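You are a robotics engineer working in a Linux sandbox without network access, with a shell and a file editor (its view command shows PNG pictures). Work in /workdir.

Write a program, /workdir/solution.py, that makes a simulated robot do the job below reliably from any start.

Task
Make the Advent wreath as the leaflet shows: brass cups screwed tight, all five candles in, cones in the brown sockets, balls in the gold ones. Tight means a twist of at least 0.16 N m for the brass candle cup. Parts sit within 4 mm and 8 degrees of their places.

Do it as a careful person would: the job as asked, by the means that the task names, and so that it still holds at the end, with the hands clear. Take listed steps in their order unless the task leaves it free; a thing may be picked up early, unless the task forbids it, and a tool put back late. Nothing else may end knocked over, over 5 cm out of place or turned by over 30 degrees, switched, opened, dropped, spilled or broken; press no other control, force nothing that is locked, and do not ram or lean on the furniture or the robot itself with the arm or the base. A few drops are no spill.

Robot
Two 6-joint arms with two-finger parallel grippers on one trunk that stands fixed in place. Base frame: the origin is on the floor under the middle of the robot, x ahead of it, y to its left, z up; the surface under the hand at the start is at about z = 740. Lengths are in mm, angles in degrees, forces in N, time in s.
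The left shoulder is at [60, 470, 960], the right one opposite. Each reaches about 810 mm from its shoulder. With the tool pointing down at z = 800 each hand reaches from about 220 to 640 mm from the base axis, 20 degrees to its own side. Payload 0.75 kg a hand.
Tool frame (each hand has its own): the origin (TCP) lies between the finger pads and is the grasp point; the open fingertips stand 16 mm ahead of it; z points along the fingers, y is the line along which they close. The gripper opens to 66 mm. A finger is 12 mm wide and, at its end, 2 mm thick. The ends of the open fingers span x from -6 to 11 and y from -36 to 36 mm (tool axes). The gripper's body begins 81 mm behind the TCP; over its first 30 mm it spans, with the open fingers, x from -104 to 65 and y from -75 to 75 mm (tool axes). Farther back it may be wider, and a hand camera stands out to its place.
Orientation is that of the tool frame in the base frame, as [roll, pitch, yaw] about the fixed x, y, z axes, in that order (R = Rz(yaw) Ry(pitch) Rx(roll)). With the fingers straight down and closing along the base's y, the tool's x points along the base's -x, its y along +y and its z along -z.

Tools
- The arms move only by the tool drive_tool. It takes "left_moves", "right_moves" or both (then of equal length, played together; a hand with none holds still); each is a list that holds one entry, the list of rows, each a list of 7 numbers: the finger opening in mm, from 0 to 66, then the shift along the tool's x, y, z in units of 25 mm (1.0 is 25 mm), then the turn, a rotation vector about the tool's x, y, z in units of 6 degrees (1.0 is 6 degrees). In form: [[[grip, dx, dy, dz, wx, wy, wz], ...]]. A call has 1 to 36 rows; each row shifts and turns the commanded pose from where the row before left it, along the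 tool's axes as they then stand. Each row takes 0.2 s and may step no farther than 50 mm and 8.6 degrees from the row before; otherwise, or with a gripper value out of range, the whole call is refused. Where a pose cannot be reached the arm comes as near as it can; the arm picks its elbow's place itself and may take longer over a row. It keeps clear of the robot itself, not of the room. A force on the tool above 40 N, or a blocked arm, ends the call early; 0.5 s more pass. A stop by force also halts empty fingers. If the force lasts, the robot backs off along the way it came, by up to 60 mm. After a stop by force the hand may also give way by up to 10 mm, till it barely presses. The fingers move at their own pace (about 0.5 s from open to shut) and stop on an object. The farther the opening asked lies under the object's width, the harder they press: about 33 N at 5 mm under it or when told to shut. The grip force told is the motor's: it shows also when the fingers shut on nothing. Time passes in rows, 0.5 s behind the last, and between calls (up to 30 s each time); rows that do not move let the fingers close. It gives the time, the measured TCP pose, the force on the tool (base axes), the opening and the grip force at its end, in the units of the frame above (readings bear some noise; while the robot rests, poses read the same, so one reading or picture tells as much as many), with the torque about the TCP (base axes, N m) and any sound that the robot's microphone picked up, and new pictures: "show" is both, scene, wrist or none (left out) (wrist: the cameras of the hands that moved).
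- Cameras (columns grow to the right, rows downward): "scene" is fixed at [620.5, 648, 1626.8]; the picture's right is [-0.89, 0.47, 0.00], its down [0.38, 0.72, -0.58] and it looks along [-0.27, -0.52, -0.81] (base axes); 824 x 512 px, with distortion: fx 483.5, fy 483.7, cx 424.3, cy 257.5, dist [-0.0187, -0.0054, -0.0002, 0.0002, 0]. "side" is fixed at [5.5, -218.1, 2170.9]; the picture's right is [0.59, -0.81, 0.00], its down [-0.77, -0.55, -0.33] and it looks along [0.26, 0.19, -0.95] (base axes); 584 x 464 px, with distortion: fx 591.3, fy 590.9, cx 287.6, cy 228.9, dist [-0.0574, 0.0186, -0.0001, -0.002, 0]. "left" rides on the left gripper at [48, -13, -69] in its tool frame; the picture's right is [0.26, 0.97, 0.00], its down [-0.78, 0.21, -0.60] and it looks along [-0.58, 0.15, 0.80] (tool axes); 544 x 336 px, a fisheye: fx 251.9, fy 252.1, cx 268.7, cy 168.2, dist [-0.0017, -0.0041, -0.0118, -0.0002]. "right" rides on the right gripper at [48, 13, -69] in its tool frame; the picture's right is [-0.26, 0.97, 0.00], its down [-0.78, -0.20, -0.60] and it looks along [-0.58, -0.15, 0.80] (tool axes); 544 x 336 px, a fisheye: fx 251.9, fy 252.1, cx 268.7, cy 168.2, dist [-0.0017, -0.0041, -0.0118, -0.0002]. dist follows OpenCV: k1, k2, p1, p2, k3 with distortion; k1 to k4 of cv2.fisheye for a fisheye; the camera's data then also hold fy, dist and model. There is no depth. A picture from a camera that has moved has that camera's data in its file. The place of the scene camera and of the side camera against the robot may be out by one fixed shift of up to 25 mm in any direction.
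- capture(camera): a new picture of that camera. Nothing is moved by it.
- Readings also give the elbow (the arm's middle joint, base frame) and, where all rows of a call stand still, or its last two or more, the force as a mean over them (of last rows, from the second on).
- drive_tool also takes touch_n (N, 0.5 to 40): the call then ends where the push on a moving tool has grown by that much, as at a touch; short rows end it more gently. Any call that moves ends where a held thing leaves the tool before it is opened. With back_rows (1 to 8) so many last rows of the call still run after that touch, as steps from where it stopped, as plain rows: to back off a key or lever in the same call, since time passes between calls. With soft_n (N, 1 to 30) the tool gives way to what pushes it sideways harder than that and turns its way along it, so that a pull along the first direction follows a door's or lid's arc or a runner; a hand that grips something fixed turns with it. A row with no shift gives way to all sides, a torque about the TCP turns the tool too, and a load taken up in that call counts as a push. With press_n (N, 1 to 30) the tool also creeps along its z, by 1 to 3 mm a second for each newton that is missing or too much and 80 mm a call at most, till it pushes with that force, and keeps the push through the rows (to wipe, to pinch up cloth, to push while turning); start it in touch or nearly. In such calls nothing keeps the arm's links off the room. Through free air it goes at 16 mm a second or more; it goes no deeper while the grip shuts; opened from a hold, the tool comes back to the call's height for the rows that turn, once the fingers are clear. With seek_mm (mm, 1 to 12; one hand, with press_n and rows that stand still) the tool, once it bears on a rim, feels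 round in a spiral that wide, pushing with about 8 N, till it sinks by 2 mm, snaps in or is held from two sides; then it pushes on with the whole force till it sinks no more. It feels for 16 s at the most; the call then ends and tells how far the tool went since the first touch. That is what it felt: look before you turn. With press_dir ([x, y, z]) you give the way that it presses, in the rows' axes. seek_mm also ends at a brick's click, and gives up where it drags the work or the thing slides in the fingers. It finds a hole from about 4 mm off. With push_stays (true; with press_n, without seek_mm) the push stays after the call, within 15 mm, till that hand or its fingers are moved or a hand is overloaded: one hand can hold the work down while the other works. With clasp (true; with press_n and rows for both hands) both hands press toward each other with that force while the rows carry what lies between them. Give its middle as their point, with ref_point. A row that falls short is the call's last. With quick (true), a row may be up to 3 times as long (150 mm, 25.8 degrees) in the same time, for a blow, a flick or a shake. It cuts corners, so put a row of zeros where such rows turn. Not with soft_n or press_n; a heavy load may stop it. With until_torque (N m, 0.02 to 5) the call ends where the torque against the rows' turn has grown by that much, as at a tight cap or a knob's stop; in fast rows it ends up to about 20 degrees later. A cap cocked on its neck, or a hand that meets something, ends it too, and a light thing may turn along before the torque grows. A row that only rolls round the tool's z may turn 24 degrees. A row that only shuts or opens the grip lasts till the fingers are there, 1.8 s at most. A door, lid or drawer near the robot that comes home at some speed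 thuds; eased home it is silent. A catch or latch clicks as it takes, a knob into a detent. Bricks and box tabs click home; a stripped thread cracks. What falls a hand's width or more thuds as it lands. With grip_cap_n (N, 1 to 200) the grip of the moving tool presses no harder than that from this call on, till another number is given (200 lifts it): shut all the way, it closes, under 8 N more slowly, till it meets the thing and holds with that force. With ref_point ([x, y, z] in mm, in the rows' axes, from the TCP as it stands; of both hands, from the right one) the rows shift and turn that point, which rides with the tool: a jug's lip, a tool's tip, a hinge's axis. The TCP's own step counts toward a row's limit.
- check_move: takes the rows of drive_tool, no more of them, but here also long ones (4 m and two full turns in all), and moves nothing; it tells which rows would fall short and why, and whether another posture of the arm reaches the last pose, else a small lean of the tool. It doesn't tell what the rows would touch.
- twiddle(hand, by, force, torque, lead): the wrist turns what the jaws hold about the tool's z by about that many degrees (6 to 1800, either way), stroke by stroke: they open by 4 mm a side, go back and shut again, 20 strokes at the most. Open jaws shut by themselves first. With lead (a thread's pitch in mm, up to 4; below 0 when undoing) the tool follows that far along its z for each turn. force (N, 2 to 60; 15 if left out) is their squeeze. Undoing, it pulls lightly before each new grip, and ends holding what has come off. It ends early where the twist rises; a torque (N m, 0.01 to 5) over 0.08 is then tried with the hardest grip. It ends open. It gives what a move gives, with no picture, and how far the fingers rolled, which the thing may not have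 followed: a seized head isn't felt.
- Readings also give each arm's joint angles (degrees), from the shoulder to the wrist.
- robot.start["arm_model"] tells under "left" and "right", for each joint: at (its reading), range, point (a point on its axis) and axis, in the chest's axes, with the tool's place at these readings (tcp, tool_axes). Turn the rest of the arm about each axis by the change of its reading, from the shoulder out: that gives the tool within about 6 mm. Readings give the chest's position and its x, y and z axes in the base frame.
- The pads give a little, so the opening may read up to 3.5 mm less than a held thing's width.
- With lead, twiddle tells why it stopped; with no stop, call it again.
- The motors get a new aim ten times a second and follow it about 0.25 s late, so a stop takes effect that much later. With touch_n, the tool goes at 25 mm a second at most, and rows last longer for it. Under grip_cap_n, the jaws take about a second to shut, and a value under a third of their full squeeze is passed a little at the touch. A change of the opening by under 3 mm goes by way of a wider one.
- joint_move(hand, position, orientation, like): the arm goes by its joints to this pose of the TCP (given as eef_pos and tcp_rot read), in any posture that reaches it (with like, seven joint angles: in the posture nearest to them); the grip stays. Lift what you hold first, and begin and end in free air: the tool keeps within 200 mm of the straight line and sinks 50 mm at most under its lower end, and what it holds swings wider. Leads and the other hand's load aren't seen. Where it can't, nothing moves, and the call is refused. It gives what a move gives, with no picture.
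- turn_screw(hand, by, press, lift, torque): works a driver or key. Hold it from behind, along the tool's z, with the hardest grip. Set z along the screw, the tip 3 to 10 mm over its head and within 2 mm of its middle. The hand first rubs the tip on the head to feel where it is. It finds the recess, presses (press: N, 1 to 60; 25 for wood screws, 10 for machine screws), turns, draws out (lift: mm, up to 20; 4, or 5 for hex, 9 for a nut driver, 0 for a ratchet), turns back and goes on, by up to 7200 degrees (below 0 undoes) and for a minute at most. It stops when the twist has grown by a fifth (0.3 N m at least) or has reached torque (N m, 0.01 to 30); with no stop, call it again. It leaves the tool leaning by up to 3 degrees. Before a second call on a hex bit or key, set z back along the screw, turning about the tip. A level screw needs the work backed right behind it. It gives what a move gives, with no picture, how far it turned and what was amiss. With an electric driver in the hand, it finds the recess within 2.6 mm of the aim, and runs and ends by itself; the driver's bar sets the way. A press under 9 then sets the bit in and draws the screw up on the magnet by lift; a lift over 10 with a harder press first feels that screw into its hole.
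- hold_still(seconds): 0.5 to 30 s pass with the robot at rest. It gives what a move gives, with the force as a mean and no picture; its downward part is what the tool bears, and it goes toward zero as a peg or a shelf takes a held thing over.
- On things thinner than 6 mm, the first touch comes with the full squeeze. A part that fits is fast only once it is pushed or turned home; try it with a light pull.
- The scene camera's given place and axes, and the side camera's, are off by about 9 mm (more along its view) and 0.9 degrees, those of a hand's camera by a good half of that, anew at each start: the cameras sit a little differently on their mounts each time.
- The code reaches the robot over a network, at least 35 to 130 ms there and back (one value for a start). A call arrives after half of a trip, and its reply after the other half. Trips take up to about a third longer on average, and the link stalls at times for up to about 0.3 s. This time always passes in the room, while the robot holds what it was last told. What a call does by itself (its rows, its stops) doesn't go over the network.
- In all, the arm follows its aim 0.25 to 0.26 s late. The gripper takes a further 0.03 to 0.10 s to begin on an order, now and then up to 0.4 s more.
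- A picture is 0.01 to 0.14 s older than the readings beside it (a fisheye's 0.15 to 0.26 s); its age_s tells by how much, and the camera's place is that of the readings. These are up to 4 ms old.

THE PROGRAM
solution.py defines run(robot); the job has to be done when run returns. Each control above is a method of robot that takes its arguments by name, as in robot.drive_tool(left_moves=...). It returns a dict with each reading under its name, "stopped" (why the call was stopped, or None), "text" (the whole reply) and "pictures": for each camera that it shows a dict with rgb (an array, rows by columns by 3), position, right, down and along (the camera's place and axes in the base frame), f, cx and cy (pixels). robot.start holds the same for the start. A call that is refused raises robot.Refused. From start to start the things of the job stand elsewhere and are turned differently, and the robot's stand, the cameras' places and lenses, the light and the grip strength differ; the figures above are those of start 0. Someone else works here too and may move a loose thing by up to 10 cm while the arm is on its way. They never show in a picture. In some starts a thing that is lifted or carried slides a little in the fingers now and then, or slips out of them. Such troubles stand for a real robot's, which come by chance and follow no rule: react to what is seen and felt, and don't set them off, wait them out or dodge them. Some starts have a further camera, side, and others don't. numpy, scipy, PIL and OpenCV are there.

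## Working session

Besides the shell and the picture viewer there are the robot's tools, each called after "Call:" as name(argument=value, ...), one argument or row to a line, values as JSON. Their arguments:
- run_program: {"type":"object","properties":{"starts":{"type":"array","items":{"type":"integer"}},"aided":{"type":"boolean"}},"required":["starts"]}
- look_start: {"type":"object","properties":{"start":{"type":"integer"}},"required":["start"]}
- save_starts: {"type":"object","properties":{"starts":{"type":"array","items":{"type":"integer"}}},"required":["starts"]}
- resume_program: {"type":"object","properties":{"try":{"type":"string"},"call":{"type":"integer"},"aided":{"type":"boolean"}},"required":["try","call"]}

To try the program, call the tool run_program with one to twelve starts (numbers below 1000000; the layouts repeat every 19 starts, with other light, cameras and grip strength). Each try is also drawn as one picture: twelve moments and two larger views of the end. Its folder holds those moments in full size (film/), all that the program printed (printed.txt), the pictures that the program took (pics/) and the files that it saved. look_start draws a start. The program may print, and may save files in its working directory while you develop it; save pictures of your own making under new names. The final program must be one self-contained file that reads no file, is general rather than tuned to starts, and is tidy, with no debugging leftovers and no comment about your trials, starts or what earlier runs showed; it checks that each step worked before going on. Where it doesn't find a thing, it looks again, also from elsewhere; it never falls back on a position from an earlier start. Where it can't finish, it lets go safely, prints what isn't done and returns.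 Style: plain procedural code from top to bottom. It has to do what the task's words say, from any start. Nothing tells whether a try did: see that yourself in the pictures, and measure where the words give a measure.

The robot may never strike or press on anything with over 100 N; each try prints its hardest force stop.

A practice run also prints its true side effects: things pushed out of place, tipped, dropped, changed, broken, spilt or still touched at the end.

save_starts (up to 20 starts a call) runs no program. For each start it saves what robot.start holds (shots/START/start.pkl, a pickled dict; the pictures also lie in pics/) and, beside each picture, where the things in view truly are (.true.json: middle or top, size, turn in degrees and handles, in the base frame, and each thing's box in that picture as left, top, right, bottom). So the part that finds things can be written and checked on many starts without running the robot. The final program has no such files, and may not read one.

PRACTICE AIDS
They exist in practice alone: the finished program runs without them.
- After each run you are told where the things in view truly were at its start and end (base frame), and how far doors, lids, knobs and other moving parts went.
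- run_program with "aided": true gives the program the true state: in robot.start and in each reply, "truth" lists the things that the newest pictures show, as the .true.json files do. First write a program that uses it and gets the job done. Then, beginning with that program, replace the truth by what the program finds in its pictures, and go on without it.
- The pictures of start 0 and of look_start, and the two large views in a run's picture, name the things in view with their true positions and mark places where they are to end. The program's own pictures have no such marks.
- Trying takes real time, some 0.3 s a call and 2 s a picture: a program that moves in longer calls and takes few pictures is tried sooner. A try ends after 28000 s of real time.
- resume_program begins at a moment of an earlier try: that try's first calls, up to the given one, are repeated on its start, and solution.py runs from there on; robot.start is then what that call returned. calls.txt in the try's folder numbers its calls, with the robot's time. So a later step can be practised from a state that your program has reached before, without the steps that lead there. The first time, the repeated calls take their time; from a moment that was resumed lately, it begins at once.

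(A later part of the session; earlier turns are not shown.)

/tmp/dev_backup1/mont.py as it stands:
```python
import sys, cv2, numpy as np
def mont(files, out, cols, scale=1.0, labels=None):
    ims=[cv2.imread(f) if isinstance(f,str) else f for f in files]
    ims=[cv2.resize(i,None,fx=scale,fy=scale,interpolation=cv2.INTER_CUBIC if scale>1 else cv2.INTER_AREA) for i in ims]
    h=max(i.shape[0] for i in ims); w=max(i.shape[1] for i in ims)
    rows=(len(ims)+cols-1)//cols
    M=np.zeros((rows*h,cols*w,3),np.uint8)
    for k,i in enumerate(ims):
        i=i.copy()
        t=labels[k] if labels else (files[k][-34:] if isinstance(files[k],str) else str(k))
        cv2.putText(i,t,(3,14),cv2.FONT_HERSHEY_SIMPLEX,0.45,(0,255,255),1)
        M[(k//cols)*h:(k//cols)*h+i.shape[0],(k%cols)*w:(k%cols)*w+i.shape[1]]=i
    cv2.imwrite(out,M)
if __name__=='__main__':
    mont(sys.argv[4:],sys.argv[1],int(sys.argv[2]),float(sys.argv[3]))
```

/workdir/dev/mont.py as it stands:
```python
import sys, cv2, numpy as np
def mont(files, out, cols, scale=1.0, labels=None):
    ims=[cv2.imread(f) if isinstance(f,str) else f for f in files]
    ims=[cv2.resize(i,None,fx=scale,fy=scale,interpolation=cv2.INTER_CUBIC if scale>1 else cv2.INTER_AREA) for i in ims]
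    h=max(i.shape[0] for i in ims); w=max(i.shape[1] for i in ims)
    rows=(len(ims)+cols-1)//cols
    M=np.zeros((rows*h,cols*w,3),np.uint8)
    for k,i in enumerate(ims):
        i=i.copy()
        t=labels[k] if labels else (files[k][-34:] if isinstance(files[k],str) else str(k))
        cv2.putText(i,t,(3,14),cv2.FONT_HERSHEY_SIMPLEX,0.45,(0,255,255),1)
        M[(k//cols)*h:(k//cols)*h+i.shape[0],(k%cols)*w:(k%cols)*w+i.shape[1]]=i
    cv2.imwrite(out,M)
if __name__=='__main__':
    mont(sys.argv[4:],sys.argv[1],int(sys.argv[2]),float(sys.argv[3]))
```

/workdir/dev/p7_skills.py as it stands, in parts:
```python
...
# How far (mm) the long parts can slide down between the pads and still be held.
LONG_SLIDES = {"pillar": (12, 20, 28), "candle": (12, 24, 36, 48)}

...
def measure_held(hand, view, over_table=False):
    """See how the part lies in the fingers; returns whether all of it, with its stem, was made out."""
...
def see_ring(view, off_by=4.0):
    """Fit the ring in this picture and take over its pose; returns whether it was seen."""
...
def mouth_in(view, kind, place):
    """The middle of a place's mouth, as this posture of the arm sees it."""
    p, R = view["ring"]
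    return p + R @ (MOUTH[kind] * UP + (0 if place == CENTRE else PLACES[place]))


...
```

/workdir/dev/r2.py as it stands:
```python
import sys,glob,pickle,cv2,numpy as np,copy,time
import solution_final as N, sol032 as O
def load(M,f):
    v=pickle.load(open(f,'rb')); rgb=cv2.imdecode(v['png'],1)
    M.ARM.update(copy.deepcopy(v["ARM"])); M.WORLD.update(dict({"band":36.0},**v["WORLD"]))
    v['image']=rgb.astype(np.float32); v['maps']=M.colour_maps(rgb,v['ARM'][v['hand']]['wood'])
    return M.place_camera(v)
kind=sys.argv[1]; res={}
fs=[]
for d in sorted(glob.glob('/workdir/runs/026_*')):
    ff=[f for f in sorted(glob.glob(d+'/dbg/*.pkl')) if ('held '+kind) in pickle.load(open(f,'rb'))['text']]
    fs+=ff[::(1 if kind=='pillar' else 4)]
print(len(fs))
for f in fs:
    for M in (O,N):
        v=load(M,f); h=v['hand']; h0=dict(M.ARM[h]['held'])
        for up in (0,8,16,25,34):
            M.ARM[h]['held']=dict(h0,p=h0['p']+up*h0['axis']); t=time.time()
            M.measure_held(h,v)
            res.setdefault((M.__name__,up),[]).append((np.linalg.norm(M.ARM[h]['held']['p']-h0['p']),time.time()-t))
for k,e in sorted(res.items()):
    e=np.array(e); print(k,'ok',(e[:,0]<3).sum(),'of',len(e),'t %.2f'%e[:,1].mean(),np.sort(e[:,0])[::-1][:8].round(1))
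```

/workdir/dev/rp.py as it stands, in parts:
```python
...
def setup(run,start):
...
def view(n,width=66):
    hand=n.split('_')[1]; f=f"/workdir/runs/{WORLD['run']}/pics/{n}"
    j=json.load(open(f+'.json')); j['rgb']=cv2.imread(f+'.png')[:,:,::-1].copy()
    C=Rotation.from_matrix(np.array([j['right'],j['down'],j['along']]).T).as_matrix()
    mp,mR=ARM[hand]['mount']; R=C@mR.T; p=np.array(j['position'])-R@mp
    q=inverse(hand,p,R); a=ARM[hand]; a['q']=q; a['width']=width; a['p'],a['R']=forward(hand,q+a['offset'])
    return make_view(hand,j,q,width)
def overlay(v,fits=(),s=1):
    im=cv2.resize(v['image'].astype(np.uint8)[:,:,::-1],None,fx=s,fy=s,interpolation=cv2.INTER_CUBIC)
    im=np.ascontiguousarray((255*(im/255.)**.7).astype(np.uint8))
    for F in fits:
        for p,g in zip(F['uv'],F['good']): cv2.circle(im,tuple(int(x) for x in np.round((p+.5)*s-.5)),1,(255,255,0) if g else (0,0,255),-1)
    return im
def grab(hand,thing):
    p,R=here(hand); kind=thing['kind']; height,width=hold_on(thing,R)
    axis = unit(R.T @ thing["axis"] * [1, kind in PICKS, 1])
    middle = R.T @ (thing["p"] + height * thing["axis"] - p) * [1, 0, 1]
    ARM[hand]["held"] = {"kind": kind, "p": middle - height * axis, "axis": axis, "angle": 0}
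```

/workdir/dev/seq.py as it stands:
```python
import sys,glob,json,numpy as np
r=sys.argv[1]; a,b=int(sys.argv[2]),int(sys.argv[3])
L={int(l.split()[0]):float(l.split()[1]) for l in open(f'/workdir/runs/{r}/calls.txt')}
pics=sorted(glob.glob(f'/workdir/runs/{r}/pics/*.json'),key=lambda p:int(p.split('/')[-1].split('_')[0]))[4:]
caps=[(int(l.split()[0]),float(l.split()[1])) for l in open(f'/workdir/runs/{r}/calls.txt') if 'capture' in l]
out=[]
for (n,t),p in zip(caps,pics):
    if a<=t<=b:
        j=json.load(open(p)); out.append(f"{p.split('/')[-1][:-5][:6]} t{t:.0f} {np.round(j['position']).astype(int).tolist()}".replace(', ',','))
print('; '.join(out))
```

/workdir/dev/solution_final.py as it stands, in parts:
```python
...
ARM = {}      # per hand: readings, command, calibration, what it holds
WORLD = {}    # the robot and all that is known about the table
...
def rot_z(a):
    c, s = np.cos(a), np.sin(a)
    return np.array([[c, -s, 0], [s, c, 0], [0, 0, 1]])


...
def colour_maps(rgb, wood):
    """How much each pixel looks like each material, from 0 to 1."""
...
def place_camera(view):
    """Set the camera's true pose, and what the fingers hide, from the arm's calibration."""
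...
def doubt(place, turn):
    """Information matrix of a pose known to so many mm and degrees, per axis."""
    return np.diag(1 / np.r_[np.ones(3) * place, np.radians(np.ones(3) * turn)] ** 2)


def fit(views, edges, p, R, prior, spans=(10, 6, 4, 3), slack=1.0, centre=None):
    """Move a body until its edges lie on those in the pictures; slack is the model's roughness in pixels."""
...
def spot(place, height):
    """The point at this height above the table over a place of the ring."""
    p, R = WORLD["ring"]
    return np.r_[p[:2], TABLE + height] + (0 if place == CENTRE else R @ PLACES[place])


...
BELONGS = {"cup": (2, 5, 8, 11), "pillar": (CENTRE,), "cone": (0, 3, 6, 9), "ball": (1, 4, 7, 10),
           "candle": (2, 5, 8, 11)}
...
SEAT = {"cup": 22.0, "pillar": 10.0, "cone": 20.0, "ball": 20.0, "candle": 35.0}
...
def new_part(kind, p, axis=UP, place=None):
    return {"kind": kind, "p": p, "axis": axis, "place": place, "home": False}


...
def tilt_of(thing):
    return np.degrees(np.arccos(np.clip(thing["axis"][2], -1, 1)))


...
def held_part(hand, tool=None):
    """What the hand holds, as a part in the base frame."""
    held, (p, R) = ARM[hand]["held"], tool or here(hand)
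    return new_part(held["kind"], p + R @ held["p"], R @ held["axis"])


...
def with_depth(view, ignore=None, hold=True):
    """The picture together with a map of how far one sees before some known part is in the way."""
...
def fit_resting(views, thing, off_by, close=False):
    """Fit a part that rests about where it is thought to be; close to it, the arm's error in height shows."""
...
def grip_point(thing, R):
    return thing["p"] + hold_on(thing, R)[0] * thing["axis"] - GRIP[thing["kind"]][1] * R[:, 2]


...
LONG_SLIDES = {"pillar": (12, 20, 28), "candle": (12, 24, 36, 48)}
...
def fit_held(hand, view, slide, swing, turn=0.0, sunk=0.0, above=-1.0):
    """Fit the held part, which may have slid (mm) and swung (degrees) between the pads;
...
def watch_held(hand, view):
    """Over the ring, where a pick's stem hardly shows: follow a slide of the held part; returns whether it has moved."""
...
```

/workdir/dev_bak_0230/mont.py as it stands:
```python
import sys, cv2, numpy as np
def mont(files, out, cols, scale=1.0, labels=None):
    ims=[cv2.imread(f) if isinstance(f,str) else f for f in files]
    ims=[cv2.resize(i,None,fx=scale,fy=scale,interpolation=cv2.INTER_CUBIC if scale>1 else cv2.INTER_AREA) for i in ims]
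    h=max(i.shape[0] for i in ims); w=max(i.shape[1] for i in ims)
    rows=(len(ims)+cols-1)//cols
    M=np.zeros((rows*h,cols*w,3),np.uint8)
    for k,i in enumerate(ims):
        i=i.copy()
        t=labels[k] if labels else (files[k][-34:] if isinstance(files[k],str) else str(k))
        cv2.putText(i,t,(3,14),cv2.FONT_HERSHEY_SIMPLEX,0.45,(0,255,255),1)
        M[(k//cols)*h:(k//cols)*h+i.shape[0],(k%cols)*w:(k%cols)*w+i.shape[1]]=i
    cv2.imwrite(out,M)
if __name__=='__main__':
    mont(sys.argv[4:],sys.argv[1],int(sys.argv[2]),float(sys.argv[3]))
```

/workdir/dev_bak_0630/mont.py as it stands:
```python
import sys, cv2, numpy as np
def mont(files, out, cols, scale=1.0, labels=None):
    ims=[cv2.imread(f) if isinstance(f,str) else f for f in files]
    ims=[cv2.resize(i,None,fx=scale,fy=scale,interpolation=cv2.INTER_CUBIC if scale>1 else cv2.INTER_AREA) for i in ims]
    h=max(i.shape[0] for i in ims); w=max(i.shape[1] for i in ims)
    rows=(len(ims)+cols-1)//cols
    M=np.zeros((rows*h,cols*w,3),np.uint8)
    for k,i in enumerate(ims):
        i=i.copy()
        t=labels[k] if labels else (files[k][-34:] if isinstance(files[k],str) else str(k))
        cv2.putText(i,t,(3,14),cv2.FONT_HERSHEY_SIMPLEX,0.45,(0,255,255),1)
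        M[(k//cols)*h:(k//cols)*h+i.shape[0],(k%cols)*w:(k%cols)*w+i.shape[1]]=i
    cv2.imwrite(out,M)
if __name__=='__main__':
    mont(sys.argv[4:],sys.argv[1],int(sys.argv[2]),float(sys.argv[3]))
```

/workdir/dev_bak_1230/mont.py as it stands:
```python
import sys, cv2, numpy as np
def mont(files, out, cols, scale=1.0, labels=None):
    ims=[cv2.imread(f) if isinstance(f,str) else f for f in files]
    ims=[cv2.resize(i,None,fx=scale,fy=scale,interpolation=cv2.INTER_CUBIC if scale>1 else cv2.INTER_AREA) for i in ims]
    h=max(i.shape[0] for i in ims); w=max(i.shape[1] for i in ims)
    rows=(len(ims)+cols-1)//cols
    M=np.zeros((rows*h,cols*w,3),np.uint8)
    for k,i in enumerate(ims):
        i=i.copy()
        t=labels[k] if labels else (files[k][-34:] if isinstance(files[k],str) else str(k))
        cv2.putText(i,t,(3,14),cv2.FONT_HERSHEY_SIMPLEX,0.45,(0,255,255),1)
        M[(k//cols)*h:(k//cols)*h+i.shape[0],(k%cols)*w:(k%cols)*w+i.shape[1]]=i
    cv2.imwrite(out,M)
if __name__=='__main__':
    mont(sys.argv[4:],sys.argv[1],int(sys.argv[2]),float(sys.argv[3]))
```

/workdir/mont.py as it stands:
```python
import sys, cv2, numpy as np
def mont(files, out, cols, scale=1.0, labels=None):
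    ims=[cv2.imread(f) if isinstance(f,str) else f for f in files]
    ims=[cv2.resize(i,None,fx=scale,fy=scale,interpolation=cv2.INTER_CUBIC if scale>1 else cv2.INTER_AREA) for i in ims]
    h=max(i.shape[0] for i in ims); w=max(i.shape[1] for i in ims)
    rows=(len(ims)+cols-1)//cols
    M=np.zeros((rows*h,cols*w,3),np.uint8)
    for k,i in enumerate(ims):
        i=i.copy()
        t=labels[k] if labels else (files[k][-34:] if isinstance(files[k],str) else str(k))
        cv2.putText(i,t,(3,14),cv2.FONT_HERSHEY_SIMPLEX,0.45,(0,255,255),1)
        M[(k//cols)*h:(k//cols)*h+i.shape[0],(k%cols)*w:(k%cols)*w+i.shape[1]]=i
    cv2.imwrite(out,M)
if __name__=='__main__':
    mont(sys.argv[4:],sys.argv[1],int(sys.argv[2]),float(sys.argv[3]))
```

```bash
cd /workdir/dev; sed -i 's/"pillar": (12, 20, 28)/"pillar": (7, 14, 21, 28)/' p7_skills.py; python3 final.py; cat > r3.py <<'EOF'
from rp import *
import copy,time
C={400:[(514,-253),(517,-309),(521,-365),(524,-421)],401:[(503,-277),(508,-333),(513,-389),(518,-445)],402:[(522,-272),(524,-328),(525,-384),(527,-440)],
403:[(516,-271),(517,-327),(518,-383),(519,-439)],404:[(523,-326),(524,-382),(524,-438),(524,-494)],405:[(492,-261),(484,-316),(476,-372),(469,-427)],
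406:[(577,-236),(586,-291),(595,-347),(605,-402)],407:[(525,-271),(525,-327),(525,-383),(525,-439)],408:[(459,-242),(455,-298),(451,-354),(448,-410)],
409:[(502,-232),(513,-287),(523,-342),(533,-397)],410:[(472,-328),(473,-384),(474,-440),(476,-496)],411:[(525,-320),(530,-376),(534,-432),(539,-488)]}
cases=[]
for s,cs in C.items():
    pics=setup(f'032_start{s}',s); pics=pics[-55:-14]
    for c in cs:
        t=new_part('candle',np.array([*c,745.5]))
        for i,n in enumerate(pics[:-2]):
            if 'right' not in n: continue
            j=json.load(open(f'/workdir/runs/032_start{s}/pics/{n}.json'))
            if np.linalg.norm(np.array(j['position'])-[*c,835])>110: continue
            v=view(n,35)
            if np.linalg.norm(ARM['right']['p']-[*c,845])>15: continue
            f=fit_resting([view(pics[i-1],35)],t,7,close=True); t.update(p=f['p'],axis=f['axis'])
            f=fit_resting([view(n,35)],t,2.5,close=True); t.update(p=f['p'],axis=f['axis'])
            ARM['right']['p']=grip_point(t,ARM['right']['R']); grab('right',t)
            for m in pics[i+1:i+3]:
                v=view(m,16); measure_held('right',v); cases.append((s,m,copy.deepcopy(ARM),v))
            break
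pickle.dump(cases,open('/tmp/candles.pkl','wb')); print(len(cases))
EOF
cat > r4.py <<'EOF'
import pickle,copy,time,numpy as np
import solution_final as N, sol032 as O
res={}
for s,m,A,v in pickle.load(open('/tmp/candles.pkl','rb')):
    for M in (O,N):
        M.ARM.update(copy.deepcopy(A)); h0=dict(A['right']['held'])
        for up in (0,8,16,25,34):
            M.ARM['right']['held']=dict(h0,p=h0['p']+up*h0['axis']); t=time.time()
            M.measure_held('right',v)
            res.setdefault((M.__name__,up),[]).append((np.linalg.norm(M.ARM['right']['held']['p']-h0['p']),time.time()-t))
for k,e in sorted(res.items()):
    e=np.array(e); print(k,'ok',(e[:,0]<3).sum(),'of',len(e),'t %.2f'%e[:,1].mean(),np.sort(e[:,0])[::-1][:8].round(1))
EOF
(python3 r2.py pillar > /tmp/a.txt &  python3 r3.py | tail -1; python3 r4.py; wait); grep final /tmp/a.txt
```

```text
unused globals []
2220 lines; longest 126
94
('sol032', 0) ok 94 of 94 t 0.03 [2.  2.  1.9 1.8 1.8 1.8 1.6 1.5]
('sol032', 8) ok 1 of 94 t 0.03 [8.6 8.5 8.4 8.3 8.3 8.1 8.1 8.1]
('sol032', 16) ok 5 of 94 t 0.03 [15.9 15.4 15.3 15.3 15.3 15.3 15.2 15.2]
('sol032', 25) ok 2 of 94 t 0.03 [24.6 24.2 13.5 13.4 13.2 13.  13.  12.9]
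('sol032', 34) ok 0 of 94 t 0.03 [34.2 34.2 34.2 34.1 34.1 34.1 34.1 34.1]
('solution_final', 0) ok 94 of 94 t 0.09 [2.  2.  1.9 1.8 1.8 1.8 1.6 1.5]
('solution_final', 8) ok 3 of 94 t 0.09 [8.6 8.5 8.4 8.3 8.3 8.1 8.1 8.1]
('solution_final', 16) ok 10 of 94 t 0.09 [15.9 15.4 15.3 15.3 15.3 15.2 15.2 15.2]
('solution_final', 25) ok 14 of 94 t 0.09 [24.2 13.4 13.2 13.  12.9 12.3 12.2 11.9]
('solution_final', 34) ok 61 of 94 t 0.09 [18.  16.2 16.  15.3 14.3  7.2  6.7  5.8]
('solution_final', 0) ok 12 of 12 t 0.15 [1.2 0.3 0.1 0.1 0.1 0.1 0.1 0.1]
('solution_final', 8) ok 8 of 12 t 0.16 [8.5 7.5 7.2 5.9 0.2 0.1 0.1 0.1]
('solution_final', 16) ok 10 of 12 t 0.16 [16.4  8.8  1.1  0.7  0.3  0.2  0.1  0.1]
('solution_final', 25) ok 11 of 12 t 0.16 [24.4  1.7  0.3  0.2  0.2  0.1  0.1  0.1]
('solution_final', 34) ok 10 of 12 t 0.16 [19.3  7.1  0.6  0.1  0.1  0.1  0.1  0. ]
```

```bash
cd /workdir/dev; grep -n "def part_edges" -A 18 p5_things.py | head -30; cat > r5.py <<'EOF'
import pickle,copy,time,numpy as np,glob,cv2
import solution_final as M
from rp import overlay
from mont import mont
def load(M,f):
    v=pickle.load(open(f,'rb')); rgb=cv2.imdecode(v['png'],1)
    M.ARM.update(copy.deepcopy(v["ARM"])); M.WORLD.update(dict({"band":36.0},**v["WORLD"]))
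    v['image']=rgb.astype(np.float32); v['maps']=M.colour_maps(rgb,v['ARM'][v['hand']]['wood'])
    return M.place_camera(v)
cases=pickle.load(open('/tmp/candles.pkl','rb'))[::17]
P=[]
for f in sorted(glob.glob('/workdir/runs/02[35689]_*/dbg/*.pkl')):
    if 'held pillar' in pickle.load(open(f,'rb'))['text']:
        v=load(M,f); P.append((f[14:26],f[-7:-4],copy.deepcopy(M.ARM),{k:x for k,x in v.items() if k not in('ARM','WORLD','png')}))
pickle.dump(P,open('/tmp/pillars.pkl','wb')); print(len(P))
ims=[];lab=[]
for s,m,A,v in cases+[p for p in P if p[0].startswith('026')][:6]:
    M.ARM.update(copy.deepcopy(A)); h=v['hand']; h0=dict(A[h]['held']); p,R=v['tool']
    M.ARM[h]['held']=dict(h0,p=h0['p']+8*h0['axis'])
    fs=[M.fit_held(h,v,1.5,3.),M.fit_held(h,v,7,10.)]+[M.fit_held(h,v,5,6.,sunk=k) for k in M.LONG_SLIDES[h0['kind']]]
    print(s,m,[(f['count'],round(float((R.T@(f['p']-p)-h0['p'])@h0['axis']),1)) for f in fs])
    ims.append(overlay(v,[fs[2]])[:,100:440]); lab.append(f'{s} {m}')
mont(ims,'/workdir/v/m1.png',4,1,lab)
EOF
python3 r5.py
```

```text
127:def part_edges(kind, above, material):
128-    """The edges of a part from some height up, in a frame that lies at its middle."""
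129-    def edges(eye):
130-        step = np.linalg.norm(eye) / 90
131-        eye = eye + MIDDLE[kind] * UP
132-        P, M = silhouette(SHAPE[kind], eye, step)
133-        found = [(P, M, material, 0)]
134-        if kind == "pillar":
135-            top = P[:, 2] > 94
136-            rim, outward = circle(*SHAPE[kind][2], eye, step)
137-            near = ((eye - rim) * rim)[:, :2].sum(1) > 0
138-            found = [(P[top], M[top], material, 0), (P[~top], M[~top], "any", 0), (rim[near], outward[near], "any", 0)]
139-        if kind in PICKS:
140-            P, M = silhouette(STEM, eye, step / 2)
141-            keep = (P[:, 2] < 21) & ~pierces(SHAPE[kind], eye, P + 3 * UP)
142-            end = P[:, 2] < 0.1
143-            found += [(P[keep & ~end], M[keep & ~end], "stem", 1), (P[keep & end], M[keep & end], "stem", 2)]
144-        return [(P[P[:, 2] > above] - MIDDLE[kind] * UP, M[P[:, 2] > above], *rest) for P, M, *rest in found]
145-    return edges
85
400 1101_right [(153, 6.3), (152, 2.2), (169, -1.2), (165, -4.7), (127, -26.1), (115, -37.7)]
402 1267_right [(167, 6.7), (164, 3.3), (170, 0.6), (170, -2.7), (125, -25.6), (114, -36.8)]
404 1035_right [(176, 7.0), (173, 5.6), (178, 2.6), (157, -7.6), (115, -25.0), (68, -38.0)]
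406 1120_right [(160, 6.2), (170, 2.3), (184, -0.0), (170, -1.8), (110, -24.7), (107, -35.9)]
408 952_right [(184, 5.5), (188, 0.8), (195, -0.9), (198, -3.6), (150, -24.9), (134, -36.1)]
410 976_right [(143, 6.8), (141, 4.2), (148, 0.1), (153, -5.7), (109, -25.0), (67, -38.1)]
026_start171 102 [(199, 5.8), (215, 8.6), (248, 0.1), (248, 0.0), (166, -6.6), (155, -21.3)]
026_start173 087 [(199, 7.2), (195, 6.8), (206, 1.6), (212, 0.9), (130, -5.8), (129, -24.0)]
026_start174 091 [(193, 6.9), (240, -0.0), (245, -0.0), (245, -0.0), (162, -12.5), (161, -21.3)]
026_start176 099 [(156, 7.2), (178, 0.5), (182, 0.4), (182, 0.2), (161, -7.9), (139, -18.5)]
026_start178 099 [(164, 6.6), (211, 0.0), (202, 0.0), (204, -0.1), (155, -5.2), (158, -21.2)]
026_start180 112 [(170, 8.6), (154, 6.2), (205, 0.2), (205, 0.1), (177, -4.7), (149, -11.4)]
```

View /workdir/v/m1.png

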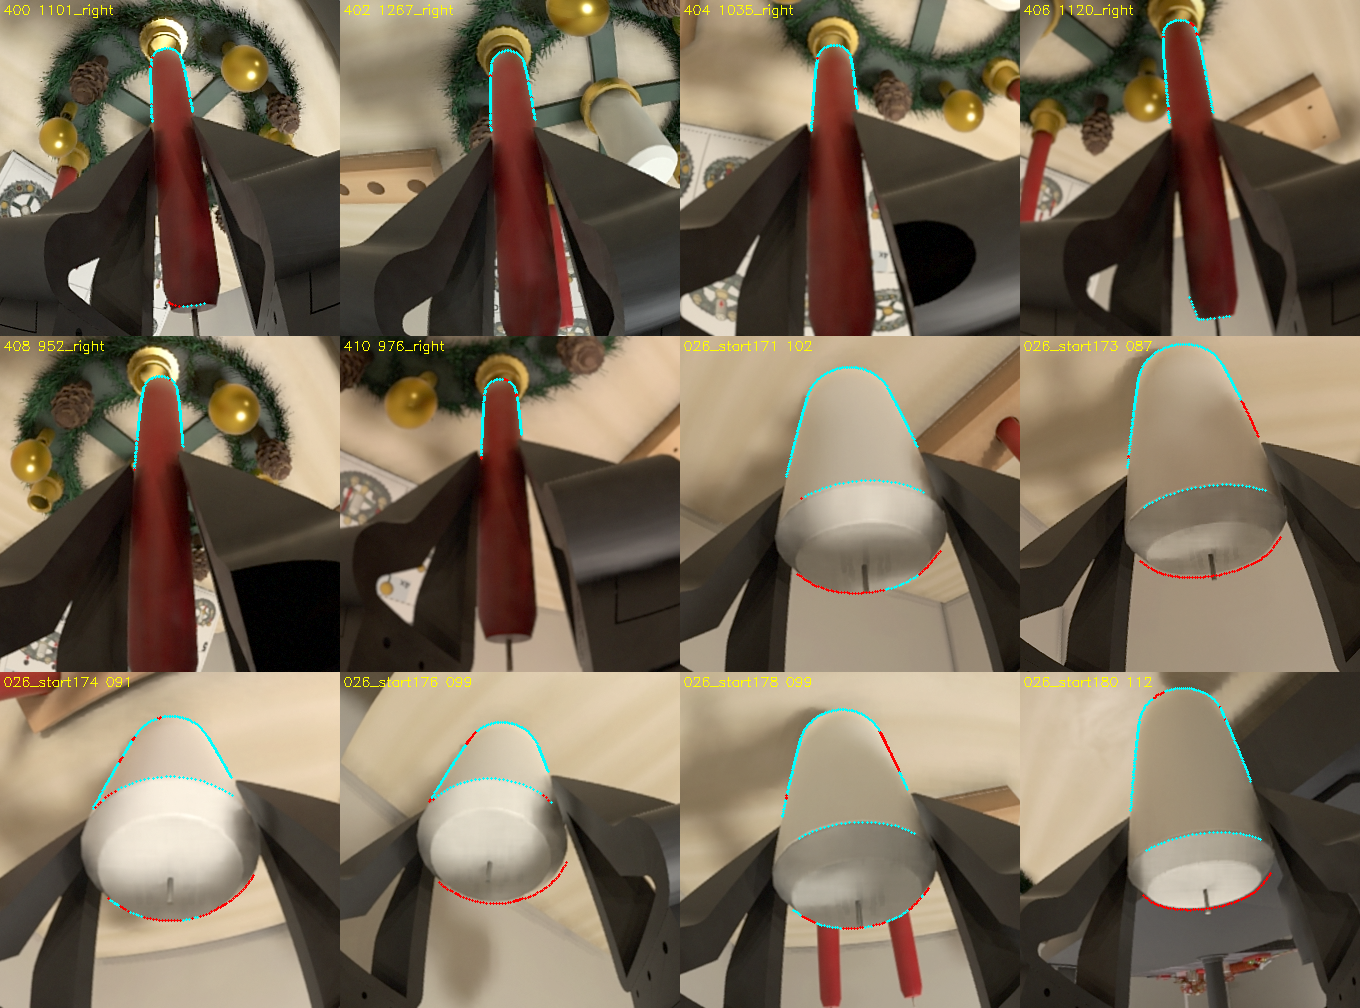

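```bash
cd /workdir/dev; cat > r6.py <<'EOF'
import pickle,copy,time,numpy as np,sys
import solution_final as N, sol032 as O
fn=sys.argv[1]; res={}
for s,m,A,v in pickle.load(open('/tmp/pillars.pkl','rb')):
    h=v['hand']
    for M in (O,N):
        M.ARM.update(copy.deepcopy(A)); h0=dict(A[h]['held'])
        for up in (0,12,25):
            if up and (v['tool'][1]@h0['axis'])[2]<.9: continue
            M.ARM[h]['held']=dict(h0,p=h0['p']+up*h0['axis']); t=time.time()
            getattr(M,fn)(h,v); e=np.linalg.norm(M.ARM[h]['held']['p']-h0['p'])
            res.setdefault((M.__name__,up),[]).append((e,time.time()-t))
            if not up and e>3: print(M.__name__,s,m,round(e,1))
for k,e in sorted(res.items()):
    e=np.array(e); print(fn,k,'ok',(e[:,0]<3).sum(),'of',len(e),'t %.2f'%e[:,1].mean(),np.sort(e[:,0])[::-1][:8].round(1))
EOF
(python3 r6.py measure_held > /tmp/a.txt & python3 r6.py watch_held; wait); cat /tmp/a.txt
cat > r7.py <<'EOF'
from rp import *
setup('033_start250420',250420)
t=new_part('pillar',np.array([379.,-416,740]))
for n,o in (('590_right',7),('593_right',2.5)):
    v=view(n); f=fit_resting([v],t,o,close=True); t.update(p=f['p'],axis=f['axis'])
grab('right',t); print(ARM['right']['held']['p'].round(1))
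measure_held('right',view('598_right',49)); print(ARM['right']['held']['p'].round(1))
watch_held('right',view('601_right',49)); print(ARM['right']['held']['p'].round(1))
EOF
python3 r7.py
```

```text
sol032 028_start307 114 4.5
solution_final 028_start307 114 4.5
sol032 028_start316 145 9.2
solution_final 028_start316 145 9.2
watch_held ('sol032', 0) ok 83 of 85 t 0.09 [9.2 4.5 0.  0.  0.  0.  0.  0. ]
watch_held ('sol032', 12) ok 41 of 72 t 0.09 [18.8 17.2 16.7 15.7 13.9 13.5 12.3 12. ]
watch_held ('sol032', 25) ok 0 of 72 t 0.09 [25. 25. 25. 25. 25. 25. 25. 25.]
watch_held ('solution_final', 0) ok 83 of 85 t 0.19 [9.2 4.5 0.  0.  0.  0.  0.  0. ]
watch_held ('solution_final', 12) ok 65 of 72 t 0.20 [17.2  9.3  9.2  8.8  7.1  7.   5.9  3. ]
watch_held ('solution_final', 25) ok 61 of 72 t 0.21 [25.  25.  25.  25.  25.  25.  25.  22.2]
sol032 028_start316 145 9.2
solution_final 028_start316 145 9.2
measure_held ('sol032', 0) ok 84 of 85 t 0.05 [9.2 2.9 1.9 1.2 0.9 0.7 0.6 0.6]
measure_held ('sol032', 12) ok 34 of 72 t 0.05 [13.7 13.1 13.1 13.1 13.  12.9 12.7 12.7]
measure_held ('sol032', 25) ok 0 of 72 t 0.06 [25.9 25.8 25.7 25.6 25.6 25.5 25.5 25.4]
measure_held ('solution_final', 0) ok 84 of 85 t 0.15 [9.2 2.9 1.9 1.2 0.9 0.7 0.6 0.6]
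measure_held ('solution_final', 12) ok 60 of 72 t 0.16 [13.1 13.1 13.  12.6 11.9 11.6 10.   9.3]
measure_held ('solution_final', 25) ok 60 of 72 t 0.17 [25.5 25.2 25.1 24.9 24.6 24.4 24.4 24.3]
misfit 0.4419038758124181
[11.3 -0.  83. ]
[ 19.8   1.1 107.4]
[ 19.8   1.1 107.4]
```

```bash
cd /workdir/dev; python3 seq.py 033_start999331 955 1640 | tr ';' '\n' | awk '{printf "%s %s %s;", $1,$2,$3}' | cut -c1-3800; echo; echo; python3 seq.py 033_start412 900 1130 | cut -c1-2000
```

```text
799_le t957 [307,-18,889];802_le t963 [268,178,891];805_le t966 [288,185,837];810_le t970 [288,183,879];813_le t974 [393,137,895];817_le t977 [390,138,874];826_le t984 [392,137,850];831_le t989 [371,146,907];834_le t995 [315,398,891];837_le t998 [313,418,835];843_le t1002 [316,417,882];846_le t1010 [290,119,900];850_le t1014 [291,121,880];861_le t1022 [291,115,858];866_le t1027 [294,135,918];869_le t1035 [372,183,854];872_le t1038 [406,191,816];876_le t1041 [406,190,861];879_le t1046 [361,-72,886];883_le t1049 [366,-69,866];896_le t1059 [366,-70,838];901_le t1064 [342,-50,876];904_le t1070 [314,166,872];907_le t1072 [340,174,830];913_le t1078 [340,174,873];916_le t1084 [474,67,895];920_le t1087 [472,68,875];931_le t1096 [474,65,850];936_le t1101 [458,83,892];939_le t1107 [448,371,889];943_le t1110 [459,385,844];948_le t1114 [460,386,885];951_le t1122 [389,304,877];954_le t1126 [281,53,901];958_le t1129 [283,54,882];972_le t1140 [278,47,859];977_le t1145 [288,66,906];980_le t1152 [378,402,889];983_le t1154 [388,418,842];989_le t1160 [389,418,888];992_le t1167 [370,188,906];997_le t1170 [370,192,886];1009_l t1179 [368,186,862];1014_l t1184 [367,204,912];1018_r t1197 [550,-455,1012];1022_r t1201 [564,-438,928];1029_r t1212 [275,-118,986];1033_r t1215 [276,-119,965];1042_r t1223 [274,-122,984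];1046_r t1226 [270,-124,963];1057_r t1235 [272,-125,983];1061_r t1238 [268,-126,962];1070_r t1246 [271,-128,981];1074_r t1249 [270,-127,964];1086_r t1259 [258,-144,1030];1090_l t1271 [272,-8,1020];1094_l t1275 [288,-27,943];1100_l t1283 [301,135,989];1104_l t1286 [300,134,969];1119_l t1298 [296,139,1031];1122_l t1304 [269,178,1002];1126_l t1308 [289,152,925];1135_l t1317 [451,121,974];1139_l t1320 [453,117,957];1153_l t1332 [439,126,1014];1157_r t1342 [509,-415,984];1161_r t1346 [535,-384,906];1167_r t1356 [277,49,964];1171_r t1359 [278,47,946];1186_r t1371 [278,47,963];1190_r t1374 [276,45,942];1201_r t1384 [275,44,957];1205_r t1387 [275,43,942];1224_r t1403 [275,44,961];1228_r t1406 [275,43,941];1244_r t1420 [277,43,960];1248_r t1423 [275,43,939];1270_r t1441 [274,43,955];1274_r t1444 [274,42,939];1291_r t1458 [274,42,956];1295_r t1462 [275,42,940];1317_r t1481 [274,41,955];1321_r t1484 [273,40,938];1331_r t1493 [274,41,954];1335_r t1496 [274,42,940];1361_r t1516 [276,41,959];1365_r t1520 [275,42,940];1390_r t1541 [245,6,996];1393_r t1546 [529,-343,1015];1397_r t1550 [541,-323,928];1403_r t1558 [436,-121,988];1407_r t1561 [437,-122,964];1420_r t1572 [435,-123,981];1424_r t1575 [433,-125,964];1438_r t1586 [433,-125,978];1442_r t1589 [430,-129,962];1458_r t1602 [431,-128,978];1462_r t1605 [428,-130,962];1476_r t1617 [407,-144,1027];1479_r t1620 [504,-259,1013];1483_r t1624 [523,-248,927];1489_r t1632 [278,-116,987];1493_r t1635 [274,-121,970];


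692_le t901 [496,468,890]; 696_le t904 [510,449,837]; 701_le t910 [512,450,877]; 704_le t915 [224,22,895]; 708_le t921 [278,187,864]; 711_le t927 [230,24,895]; 715_le t930 [229,23,876]; 727_le t940 [231,21,852]; 732_le t945 [223,39,909]; 735_le t949 [405,227,890]; 738_le t952 [411,206,836]; 743_le t957 [411,205,878]; 746_le t961 [353,102,897]; 750_le t964 [355,102,877]; 761_le t972 [358,101,854]; 766_le t977 [343,116,911]; 770_ri t989 [303,55,882]; 774_ri t992 [319,81,845]; 781_ri t1001 [233,-116,1077]; 784_ri t1004 [185,-186,1074]; 787_ri t1008 [214,-188,1085]; 790_ri t1012 [327,-394,1066]; 793_ri t1017 [409,-451,1091]; 797_ri t1022 [233,-421,1072]; 800_ri t1025 [193,-436,1083]; 804_le t1032 [222,104,1067]; 807_le t1034 [186,176,1066]; 810_le t1038 [214,179,1072]; 813_le t1043 [331,392,1062]; 816_le t1048 [415,446,1077]; 819_le t1053 [240,420,1068]; 822_le t1056 [200,440,1075]; 826_ri t1073 [296,50,877]; 831_ri t1076 [314,74,838]; 836_ri t1081 [312,73,873]; 839_ri t1087 [357,-169,892]; 843_ri t1091 [356,-164,876]; 853_ri t1099 [359,-165,851]; 858_ri t1104 [332,-162,895]; 862_le t1114 [517,355,870]; 865_le t1117 [528,329,828]; 869_le t1121 [527,329,872]; 872_le t1126 [438,26,894]; 876_le t1130 [442,28,875]
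```

```bash
cd /workdir/runs/033_start999331/pics; python3 /workdir/dev/mont.py /workdir/v/m1.png 3 1.0 1033_right.png 1074_right.png 1161_right.png 1171_right.png 1205_right.png 1274_right.png 1365_right.png 1407_right.png 1462_right.png; sed -n 1125,1215p ../calls.txt | awk '{printf "%s:%s ", $2, substr($4,1,1)}'
```

```text
1371.0:c 1372.0:d 1373.0:d 1374.0:d 1374.1:c 1375.4:d 1376.2:d 1377.0:d 1377.8:d 1378.6:d 1379.4:d 1380.2:d 1381.6:d 1382.6:d 1383.6:d 1383.7:c 1384.6:d 1385.6:d 1386.6:d 1386.7:c 1387.8:d 1388.6:d 1389.4:d 1390.2:d 1391.0:d 1391.8:d 1392.5:d 1393.3:d 1394.3:d 1395.1:d 1395.9:d 1396.7:d 1397.5:d 1398.2:d 1399.1:d 1400.7:d 1402.0:d 1403.0:d 1403.0:c 1404.0:d 1404.9:d 1405.9:d 1406.0:c 1407.3:d 1408.1:d 1408.9:d 1409.7:d 1410.5:d 1411.2:d 1412.0:d 1413.0:d 1413.8:d 1414.6:d 1415.5:d 1416.3:d 1417.9:d 1419.1:d 1420.1:d 1420.2:c 1421.1:d 1422.1:d 1423.1:d 1423.2:c 1424.5:d 1425.5:d 1426.2:d 1427.0:d 1427.8:d 1428.6:d 1429.4:d 1430.2:d 1431.0:d 1431.7:d 1432.5:d 1433.3:d 1434.1:d 1435.0:d 1435.8:d 1436.6:d 1437.4:d 1438.9:d 1439.8:d 1440.8:d 1440.8:c 1441.7:d 1442.9:d 1443.9:d 1444.0:c 1445.2:d 1446.2:d 1447.0:d 
```

View /workdir/v/m1.png

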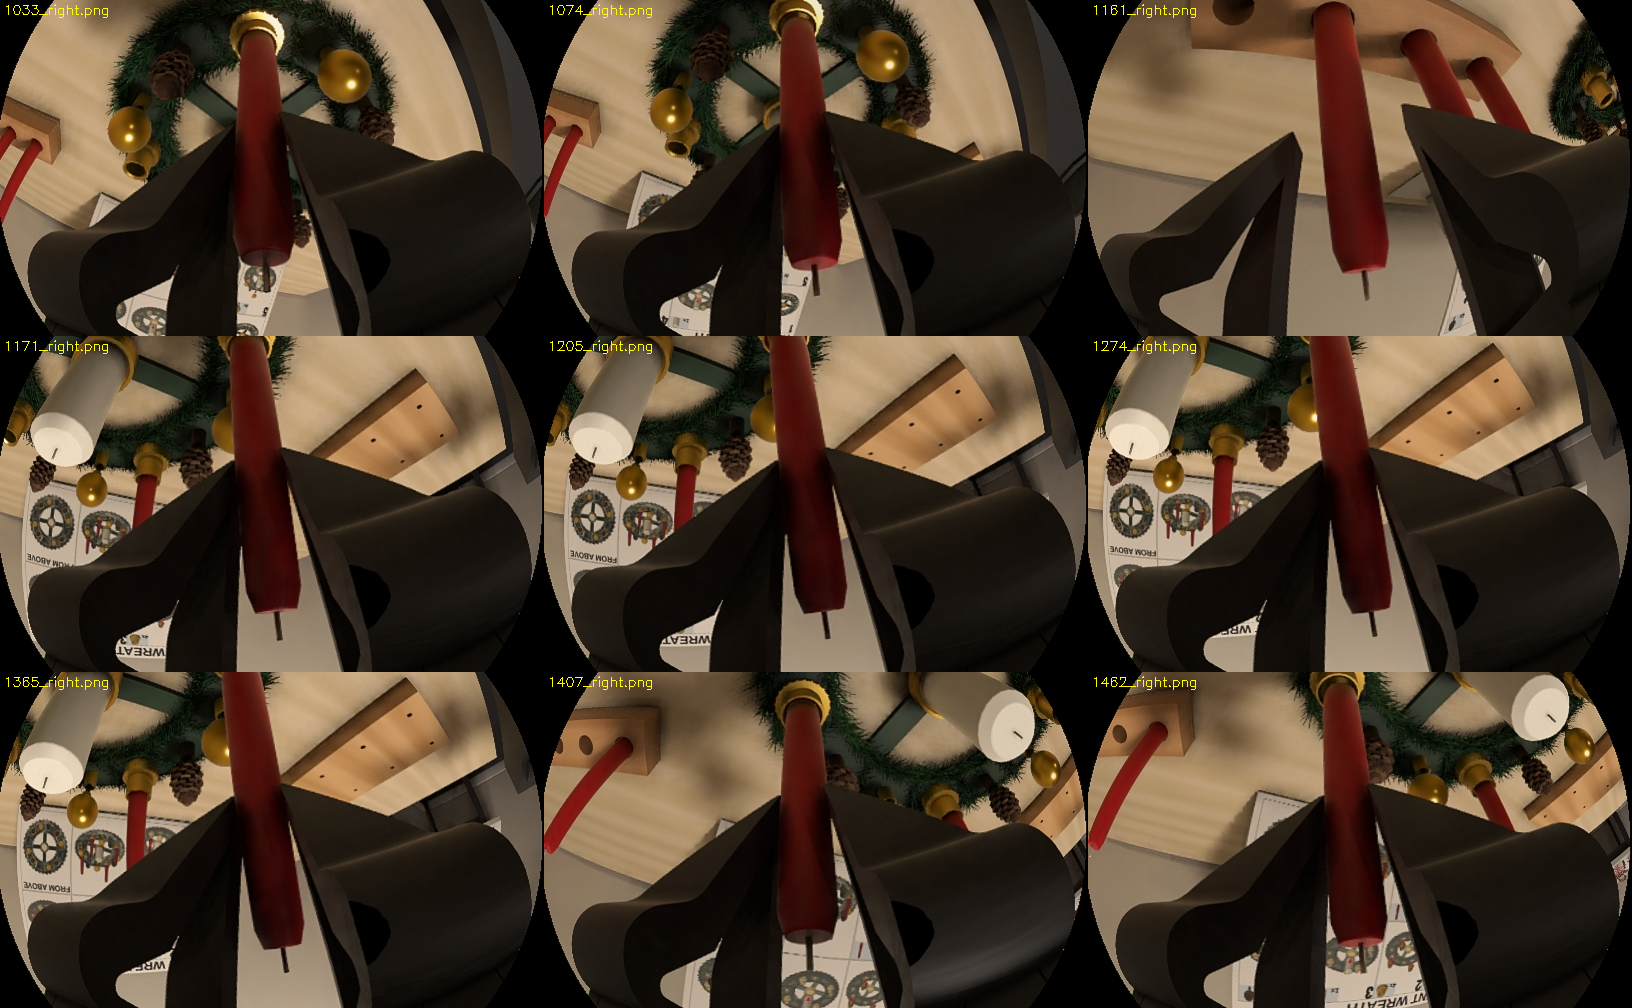

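Call:
save_starts(
  starts=[999331],
)

```text
shots/999331: start.pkl, pics/000_scene.true.json, pics/000_right.true.json, pics/000_left.true.json, pics/000_side.true.json
```

```bash
cd /workdir/dev; cat > r8.py <<'EOF'
import glob,json,numpy as np,sys
for d in sorted(sum([glob.glob(f'/workdir/runs/{r}_*') for r in sys.argv[1:]],[])):
    pics=sorted(glob.glob(d+'/pics/*.json'),key=lambda p:int(p.split('/')[-1].split('_')[0]))[4+32:-14]
    N=[int(p.split('/')[-1].split('_')[0]) for p in pics]; H=[p.split('_')[-1][0] for p in pics]; P=np.array([json.load(open(p))['position'] for p in pics])
    tries=[i for i in range(len(P)-1) if H[i]==H[i+1] and N[i+1]-N[i] in(4,5) and np.linalg.norm((P[i+1]-P[i])[:2])<35 and 8<P[i,2]-P[i+1,2]<27]
    groups=[]
    for i in tries:
        if groups and i-groups[-1][-1]<=5 and np.linalg.norm((P[i]-P[groups[-1][-1]])[:2])<40: groups[-1].append(i)
        else: groups.append([i])
    print(d[-10:],len(groups),' '.join((H[g[0]].upper() if P[g[0]+1,2]>930 else H[g[0]])+str(len(g)) for g in groups))
EOF
python3 r8.py 032 033 027
cat > r9.py <<'EOF'
from rp import *
pics=setup('033_start999331',999331)
print('cal',(WORLD['calibration'][12:]).round(2), np.degrees(ARM['right']['offset']).round(2), (ARM['right']['camera'][0]-ARM['right']['mount'][0]).round(1))
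WORLD['ring']=np.array([413.,3,740]),rot_z(np.radians(-7))
for k in ('cup','pillar','cone','ball'):
    for pl in BELONGS[k]: WORLD['things'].append(new_part(k,spot(pl,SEAT[k]),place=pl))
ims=[];lab=[]
for c,names,place in (((605,-402),(1018,1022,1029,1033,1042,1046,1057,1061,1070,1074),8),((595,-347),(1157,1161,1167,1171,1186,1190,1201,1205,1224,1228,1244,1248,1270,1274,1291,1295,1317,1321,1331,1335,1361,1365),5)):
    t=new_part('candle',np.array([*c,745.5])); ARM['right']['held']=None
    for n,o in zip(names,(7,2.5)):
        f=fit_resting([view(f'{n}_right',39)],t,o,close=True); t.update(p=f['p'],axis=f['axis']); print(n,f['p'].round(1),round(f['share'],2),f['count'])
    print('tool off',(ARM['right']['p']-grip_point(t,ARM['right']['R'])).round(1))
    ARM['right']['p']=grip_point(t,ARM['right']['R']); grab('right',t); print(ARM['right']['held']['p'].round(1))
    for n in names[2:]:
        v=view(f'{n}_right',16); f=fit_held('right',v,1.5,3); measure_held('right',v); ok=see_ring(v)
        print(n,ARM['right']['held']['p'].round(1),f['count'],round(f['share'],2),'mouth',mouth_in(v,'candle',place).round(1) if ok else None,'foot',held_part('right')['p'].round(1),'tilt %.1f'%tilt_of(held_part('right')))
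        if n in(1033,1046,1074,1171,1205,1365):
            g=fit([with_depth(v)], ring_edges, *v['ring'], doubt(.01,.01),(3,)); ims.append(overlay(v,[f,g],2)[:360,200:800]); lab.append(str(n))
mont(ims,'/workdir/v/m1.png',3,1,lab)
EOF
python3 r9.py
```

```text
7_start210 0 
7_start212 0 
7_start213 0 
7_start214 0 
7_start215 0 
7_start217 0 
7_start219 0 
7_start220 0 
7_start223 0 
7_start224 0 
7_start226 0 
7_start227 0 
2_start400 19 r1 r1 r1 r1 r1 l1 l1 l1 l1 r1 l1 l1 l1 l2 R1 L1 R1 R1 R1
2_start401 21 r3 r1 r1 r1 r1 l1 r1 l1 r1 l1 l1 l1 r1 l1 l1 l1 R1 L1 R1 R1 R1
2_start402 20 r1 r1 r2 r1 r1 l1 r1 l1 r1 l1 l1 r1 l1 l1 l1 R1 R1 R1 R1 r1
2_start403 20 r1 r1 r1 r1 r1 r1 l1 r1 l1 l1 l1 r1 l1 l1 l1 R1 L1 R1 R1 R1
2_start404 18 r1 r1 r1 r1 r1 r1 l1 r1 l1 l1 r1 l4 l1 l1 R1 R1 R1 R1
2_start405 20 r1 r1 r1 r1 r1 r1 l4 l1 l1 l1 l1 r1 l1 l1 l1 R1 L1 R1 R1 R1
2_start406 17 r2 r3 r1 r1 l1 r1 l1 l1 l1 l1 l1 l1 R1 L1 R1 R1 R1
2_start407 18 r2 r1 r1 r1 r1 r1 l1 r1 l1 l1 l1 r2 l1 l1 l1 R1 R1 R1
2_start408 20 r1 r2 r1 r2 r1 l1 r1 l1 l1 l1 l1 r1 l1 l1 l1 R1 L1 R1 R1 R1
2_start409 18 r1 r1 r2 r1 r1 l1 l1 l1 l1 r1 l1 l1 l1 R1 L1 R1 R1 R1
2_start410 18 r3 r1 r1 r1 r1 r2 l1 r1 l1 l4 r1 l1 l2 l1 R1 R1 R1 R1
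2_start411 21 r2 r1 r2 r1 r1 r1 l1 r1 l1 r1 l1 l1 r1 l1 l4 l1 R1 L1 R1 R1 R1
tart250420 20 r2 r1 r1 r1 r14 r1 l1 l1 l1 l1 l1 l1 l4 l1 l1 R1 L1 R1 R1 R1
3_start412 16 r2 r1 r1 r1 r1 l1 r2 l1 l1 r1 l1 l1 l1 R1 R1 R1
3_start413 19 r1 r1 r1 r1 r1 r1 l1 r1 l1 l1 l1 r1 l1 l1 l1 R1 R1 R1 R1
3_start414 19 r1 r1 r1 r1 r1 r1 r1 l1 l1 l1 r1 l1 l1 l1 R1 L1 R1 R1 R1
3_start415 18 r1 r3 r1 r2 r1 r1 l1 r1 l1 l1 r2 l1 l1 R1 L1 R1 R1 R1
3_start416 20 r1 r1 r1 r3 r1 l1 r1 l1 r1 l1 l1 l1 r1 l1 l1 R1 L1 R1 R1 R1
3_start417 19 r1 r1 r1 r1 r1 l1 r1 l1 l1 l1 r1 l1 l1 l1 R1 L1 R1 R1 R1
3_start418 18 r1 r2 r1 r1 r1 l1 l1 l1 l1 l1 r3 l1 l1 l1 R1 L1 R1 R1
_start5003 18 r1 r1 r1 r1 r1 r1 l1 l1 l1 l1 l1 l1 l1 l1 R1 L1 R1 R1
start61234 18 r1 r2 r2 r1 r1 r1 l1 r1 l1 l1 r1 l1 l1 l1 R1 L1 R1 R1
tart777001 16 r1 r1 r1 r1 r1 r1 l1 l1 l1 r1 l1 l1 l1 R1 R1 R1
tart999331 20 r1 r1 r1 r1 r1 l1 r1 l1 l1 l1 l1 l1 l1 l1 R4 L1 L1 R10 R4 R1
misfit 0.40075157708687525
cal [-0.39 -0.12 -0.01  1.08 -0.78  0.31 -0.87  0.04  1.23 -1.04 -0.25  0.03] [-0.78 -0.09 -0.01  2.7  -1.96  0.92] [-4.4  0.2  6.2]
1018 [ 610.3 -398.8  749.2] 0.96 123
1022 [ 610.9 -399.7  748.4] 0.88 210
tool off [ 5.4  4.1 18.9]
[15.1 -0.  97.7]
1029 [ 21.6   1.1 108.1] 153 0.85 mouth [322.8 -71.  797.9] foot [316.3 -72.4 814.2] tilt 1.4
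1033 [ 22.    1.4 108.5] 157 0.78 mouth [323.4 -71.8 797.9] foot [321.8 -71.9 794.3] tilt 0.4
1042 [ 23.8   1.2 108.5] 179 0.88 mouth [322.4 -71.1 798. ] foot [321.6 -72.6 815. ] tilt 0.9
1046 [ 25.8   1.5 108.2] 164 0.81 mouth [323.  -71.4 797.9] foot [321.1 -71.6 796.7] tilt 1.7
1057 [ 27.    1.3 108.1] 177 0.88 mouth [322.6 -71.6 797.7] foot [322.2 -72.4 816.5] tilt 0.9
1061 [ 28.2   0.9 107.3] 161 0.78 mouth [322.6 -71.2 797.7] foot [322.3 -70.5 798.8] tilt 2.6
1070 [ 29.8   1.  106.9] 186 0.89 mouth [323.9 -71.8 798.1] foot [322.9 -74.2 817.6] tilt 1.2
1074 [ 30.7   0.9 106.7] 179 0.86 mouth [322.7 -71.  797.9] foot [323.1 -69.6 802.3] tilt 2.2
1157 [ 599.7 -344.7  749.2] 0.98 127
1161 [ 600.  -344.4  749.6] 0.9 230
tool off [ 5.9  4.9 16.9]
[37.6 -0.  90.7]
1167 [41.2  1.2 90.1] 171 0.82 mouth [342.9 100.8 797.5] foot [335.4 100.1 821.6] tilt 3.3
1171 [42.3  1.2 90. ] 168 0.83 mouth [343.7 102.6 797.6] foot [341.7 100.2 807. ] tilt 1.3
1186 [44.8  0.8 89.1] 170 0.85 mouth [343.8 102.6 797.7] foot [342.1 100.4 825.2] tilt 1.8
1190 [47.2  0.5 88.1] 163 0.81 mouth [343.  100.3 797.5] foot [341.2 100.3 806.7] tilt 1.2
1201 [47.5  0.5 88.4] 174 0.88 mouth [343.5  99.8 797.6] foot [340.7 101.4 822.1] tilt 0.7
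1205 [47.7  0.6 88.4] 170 0.85 mouth [344.6 101.5 798.1] foot [342.4 101.1 808.6] tilt 0.5
1224 [49.7  0.5 87.7] 173 0.88 mouth [343.  100.7 797.8] foot [341.  100.6 827.6] tilt 1.0
1228 [50.2  0.6 87.7] 162 0.84 mouth [345.3 101.1 798.2] foot [343.  101.2 809.1] tilt 0.2
1244 [51.7  0.3 87. ] 170 0.88 mouth [342.7 100.3 797.6] foot [343.1 100.9 827.6] tilt 0.7
1248 [52.9  0.6 86.4] 163 0.87 mouth [342.8 100.5 797.6] foot [341.3 101.8 808.5] tilt 1.0
1270 [53.  -0.1 86.7] 167 0.88 mouth [342.3 100.1 797.6] foot [342.4 102.5 825.4] tilt 0.3
1274 [53.8  0.1 86.5] 167 0.88 mouth [342.9 100.4 797.8] foot [340.8 101.9 808.8] tilt 0.6
1291 [53.9 -0.1 86.7] 163 0.86 mouth [342.4 100.4 797.7] foot [342.6 101.6 825.8] tilt 0.2
1295 [54.9  0.1 86.3] 164 0.89 mouth [342.7 100.1 797.7] foot [341.6 101.8 809.3] tilt 0.7
1317 [55.  -0.3 86.7] 165 0.88 mouth [342.6 100.2 797.7] foot [342.5 101.2 825.5] tilt 0.2
1321 [55.8 -0.1 86.4] 164 0.88 mouth [342.4 100.2 797.7] foot [340.5 100.6 808.4] tilt 1.0
1331 [54.1 -0.3 87.7] 169 0.88 mouth [342.8 100.3 797.5] foot [343.6 103.3 824.6] tilt 1.7
1335 [55.  -0.1 87.4] 167 0.88 mouth [342.7 100.3 797.5] foot [340.5 102.7 809.4] tilt 0.9
1361 [54.   0.1 88.3] 166 0.88 mouth [342.6 100.3 797.8] foot [344.  102.4 828.2] tilt 1.4
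1365 [55.   0.4 87.8] 161 0.88 mouth [342.8 100.2 797.6] foot [341.2 101.  808. ] tilt 0.7
```

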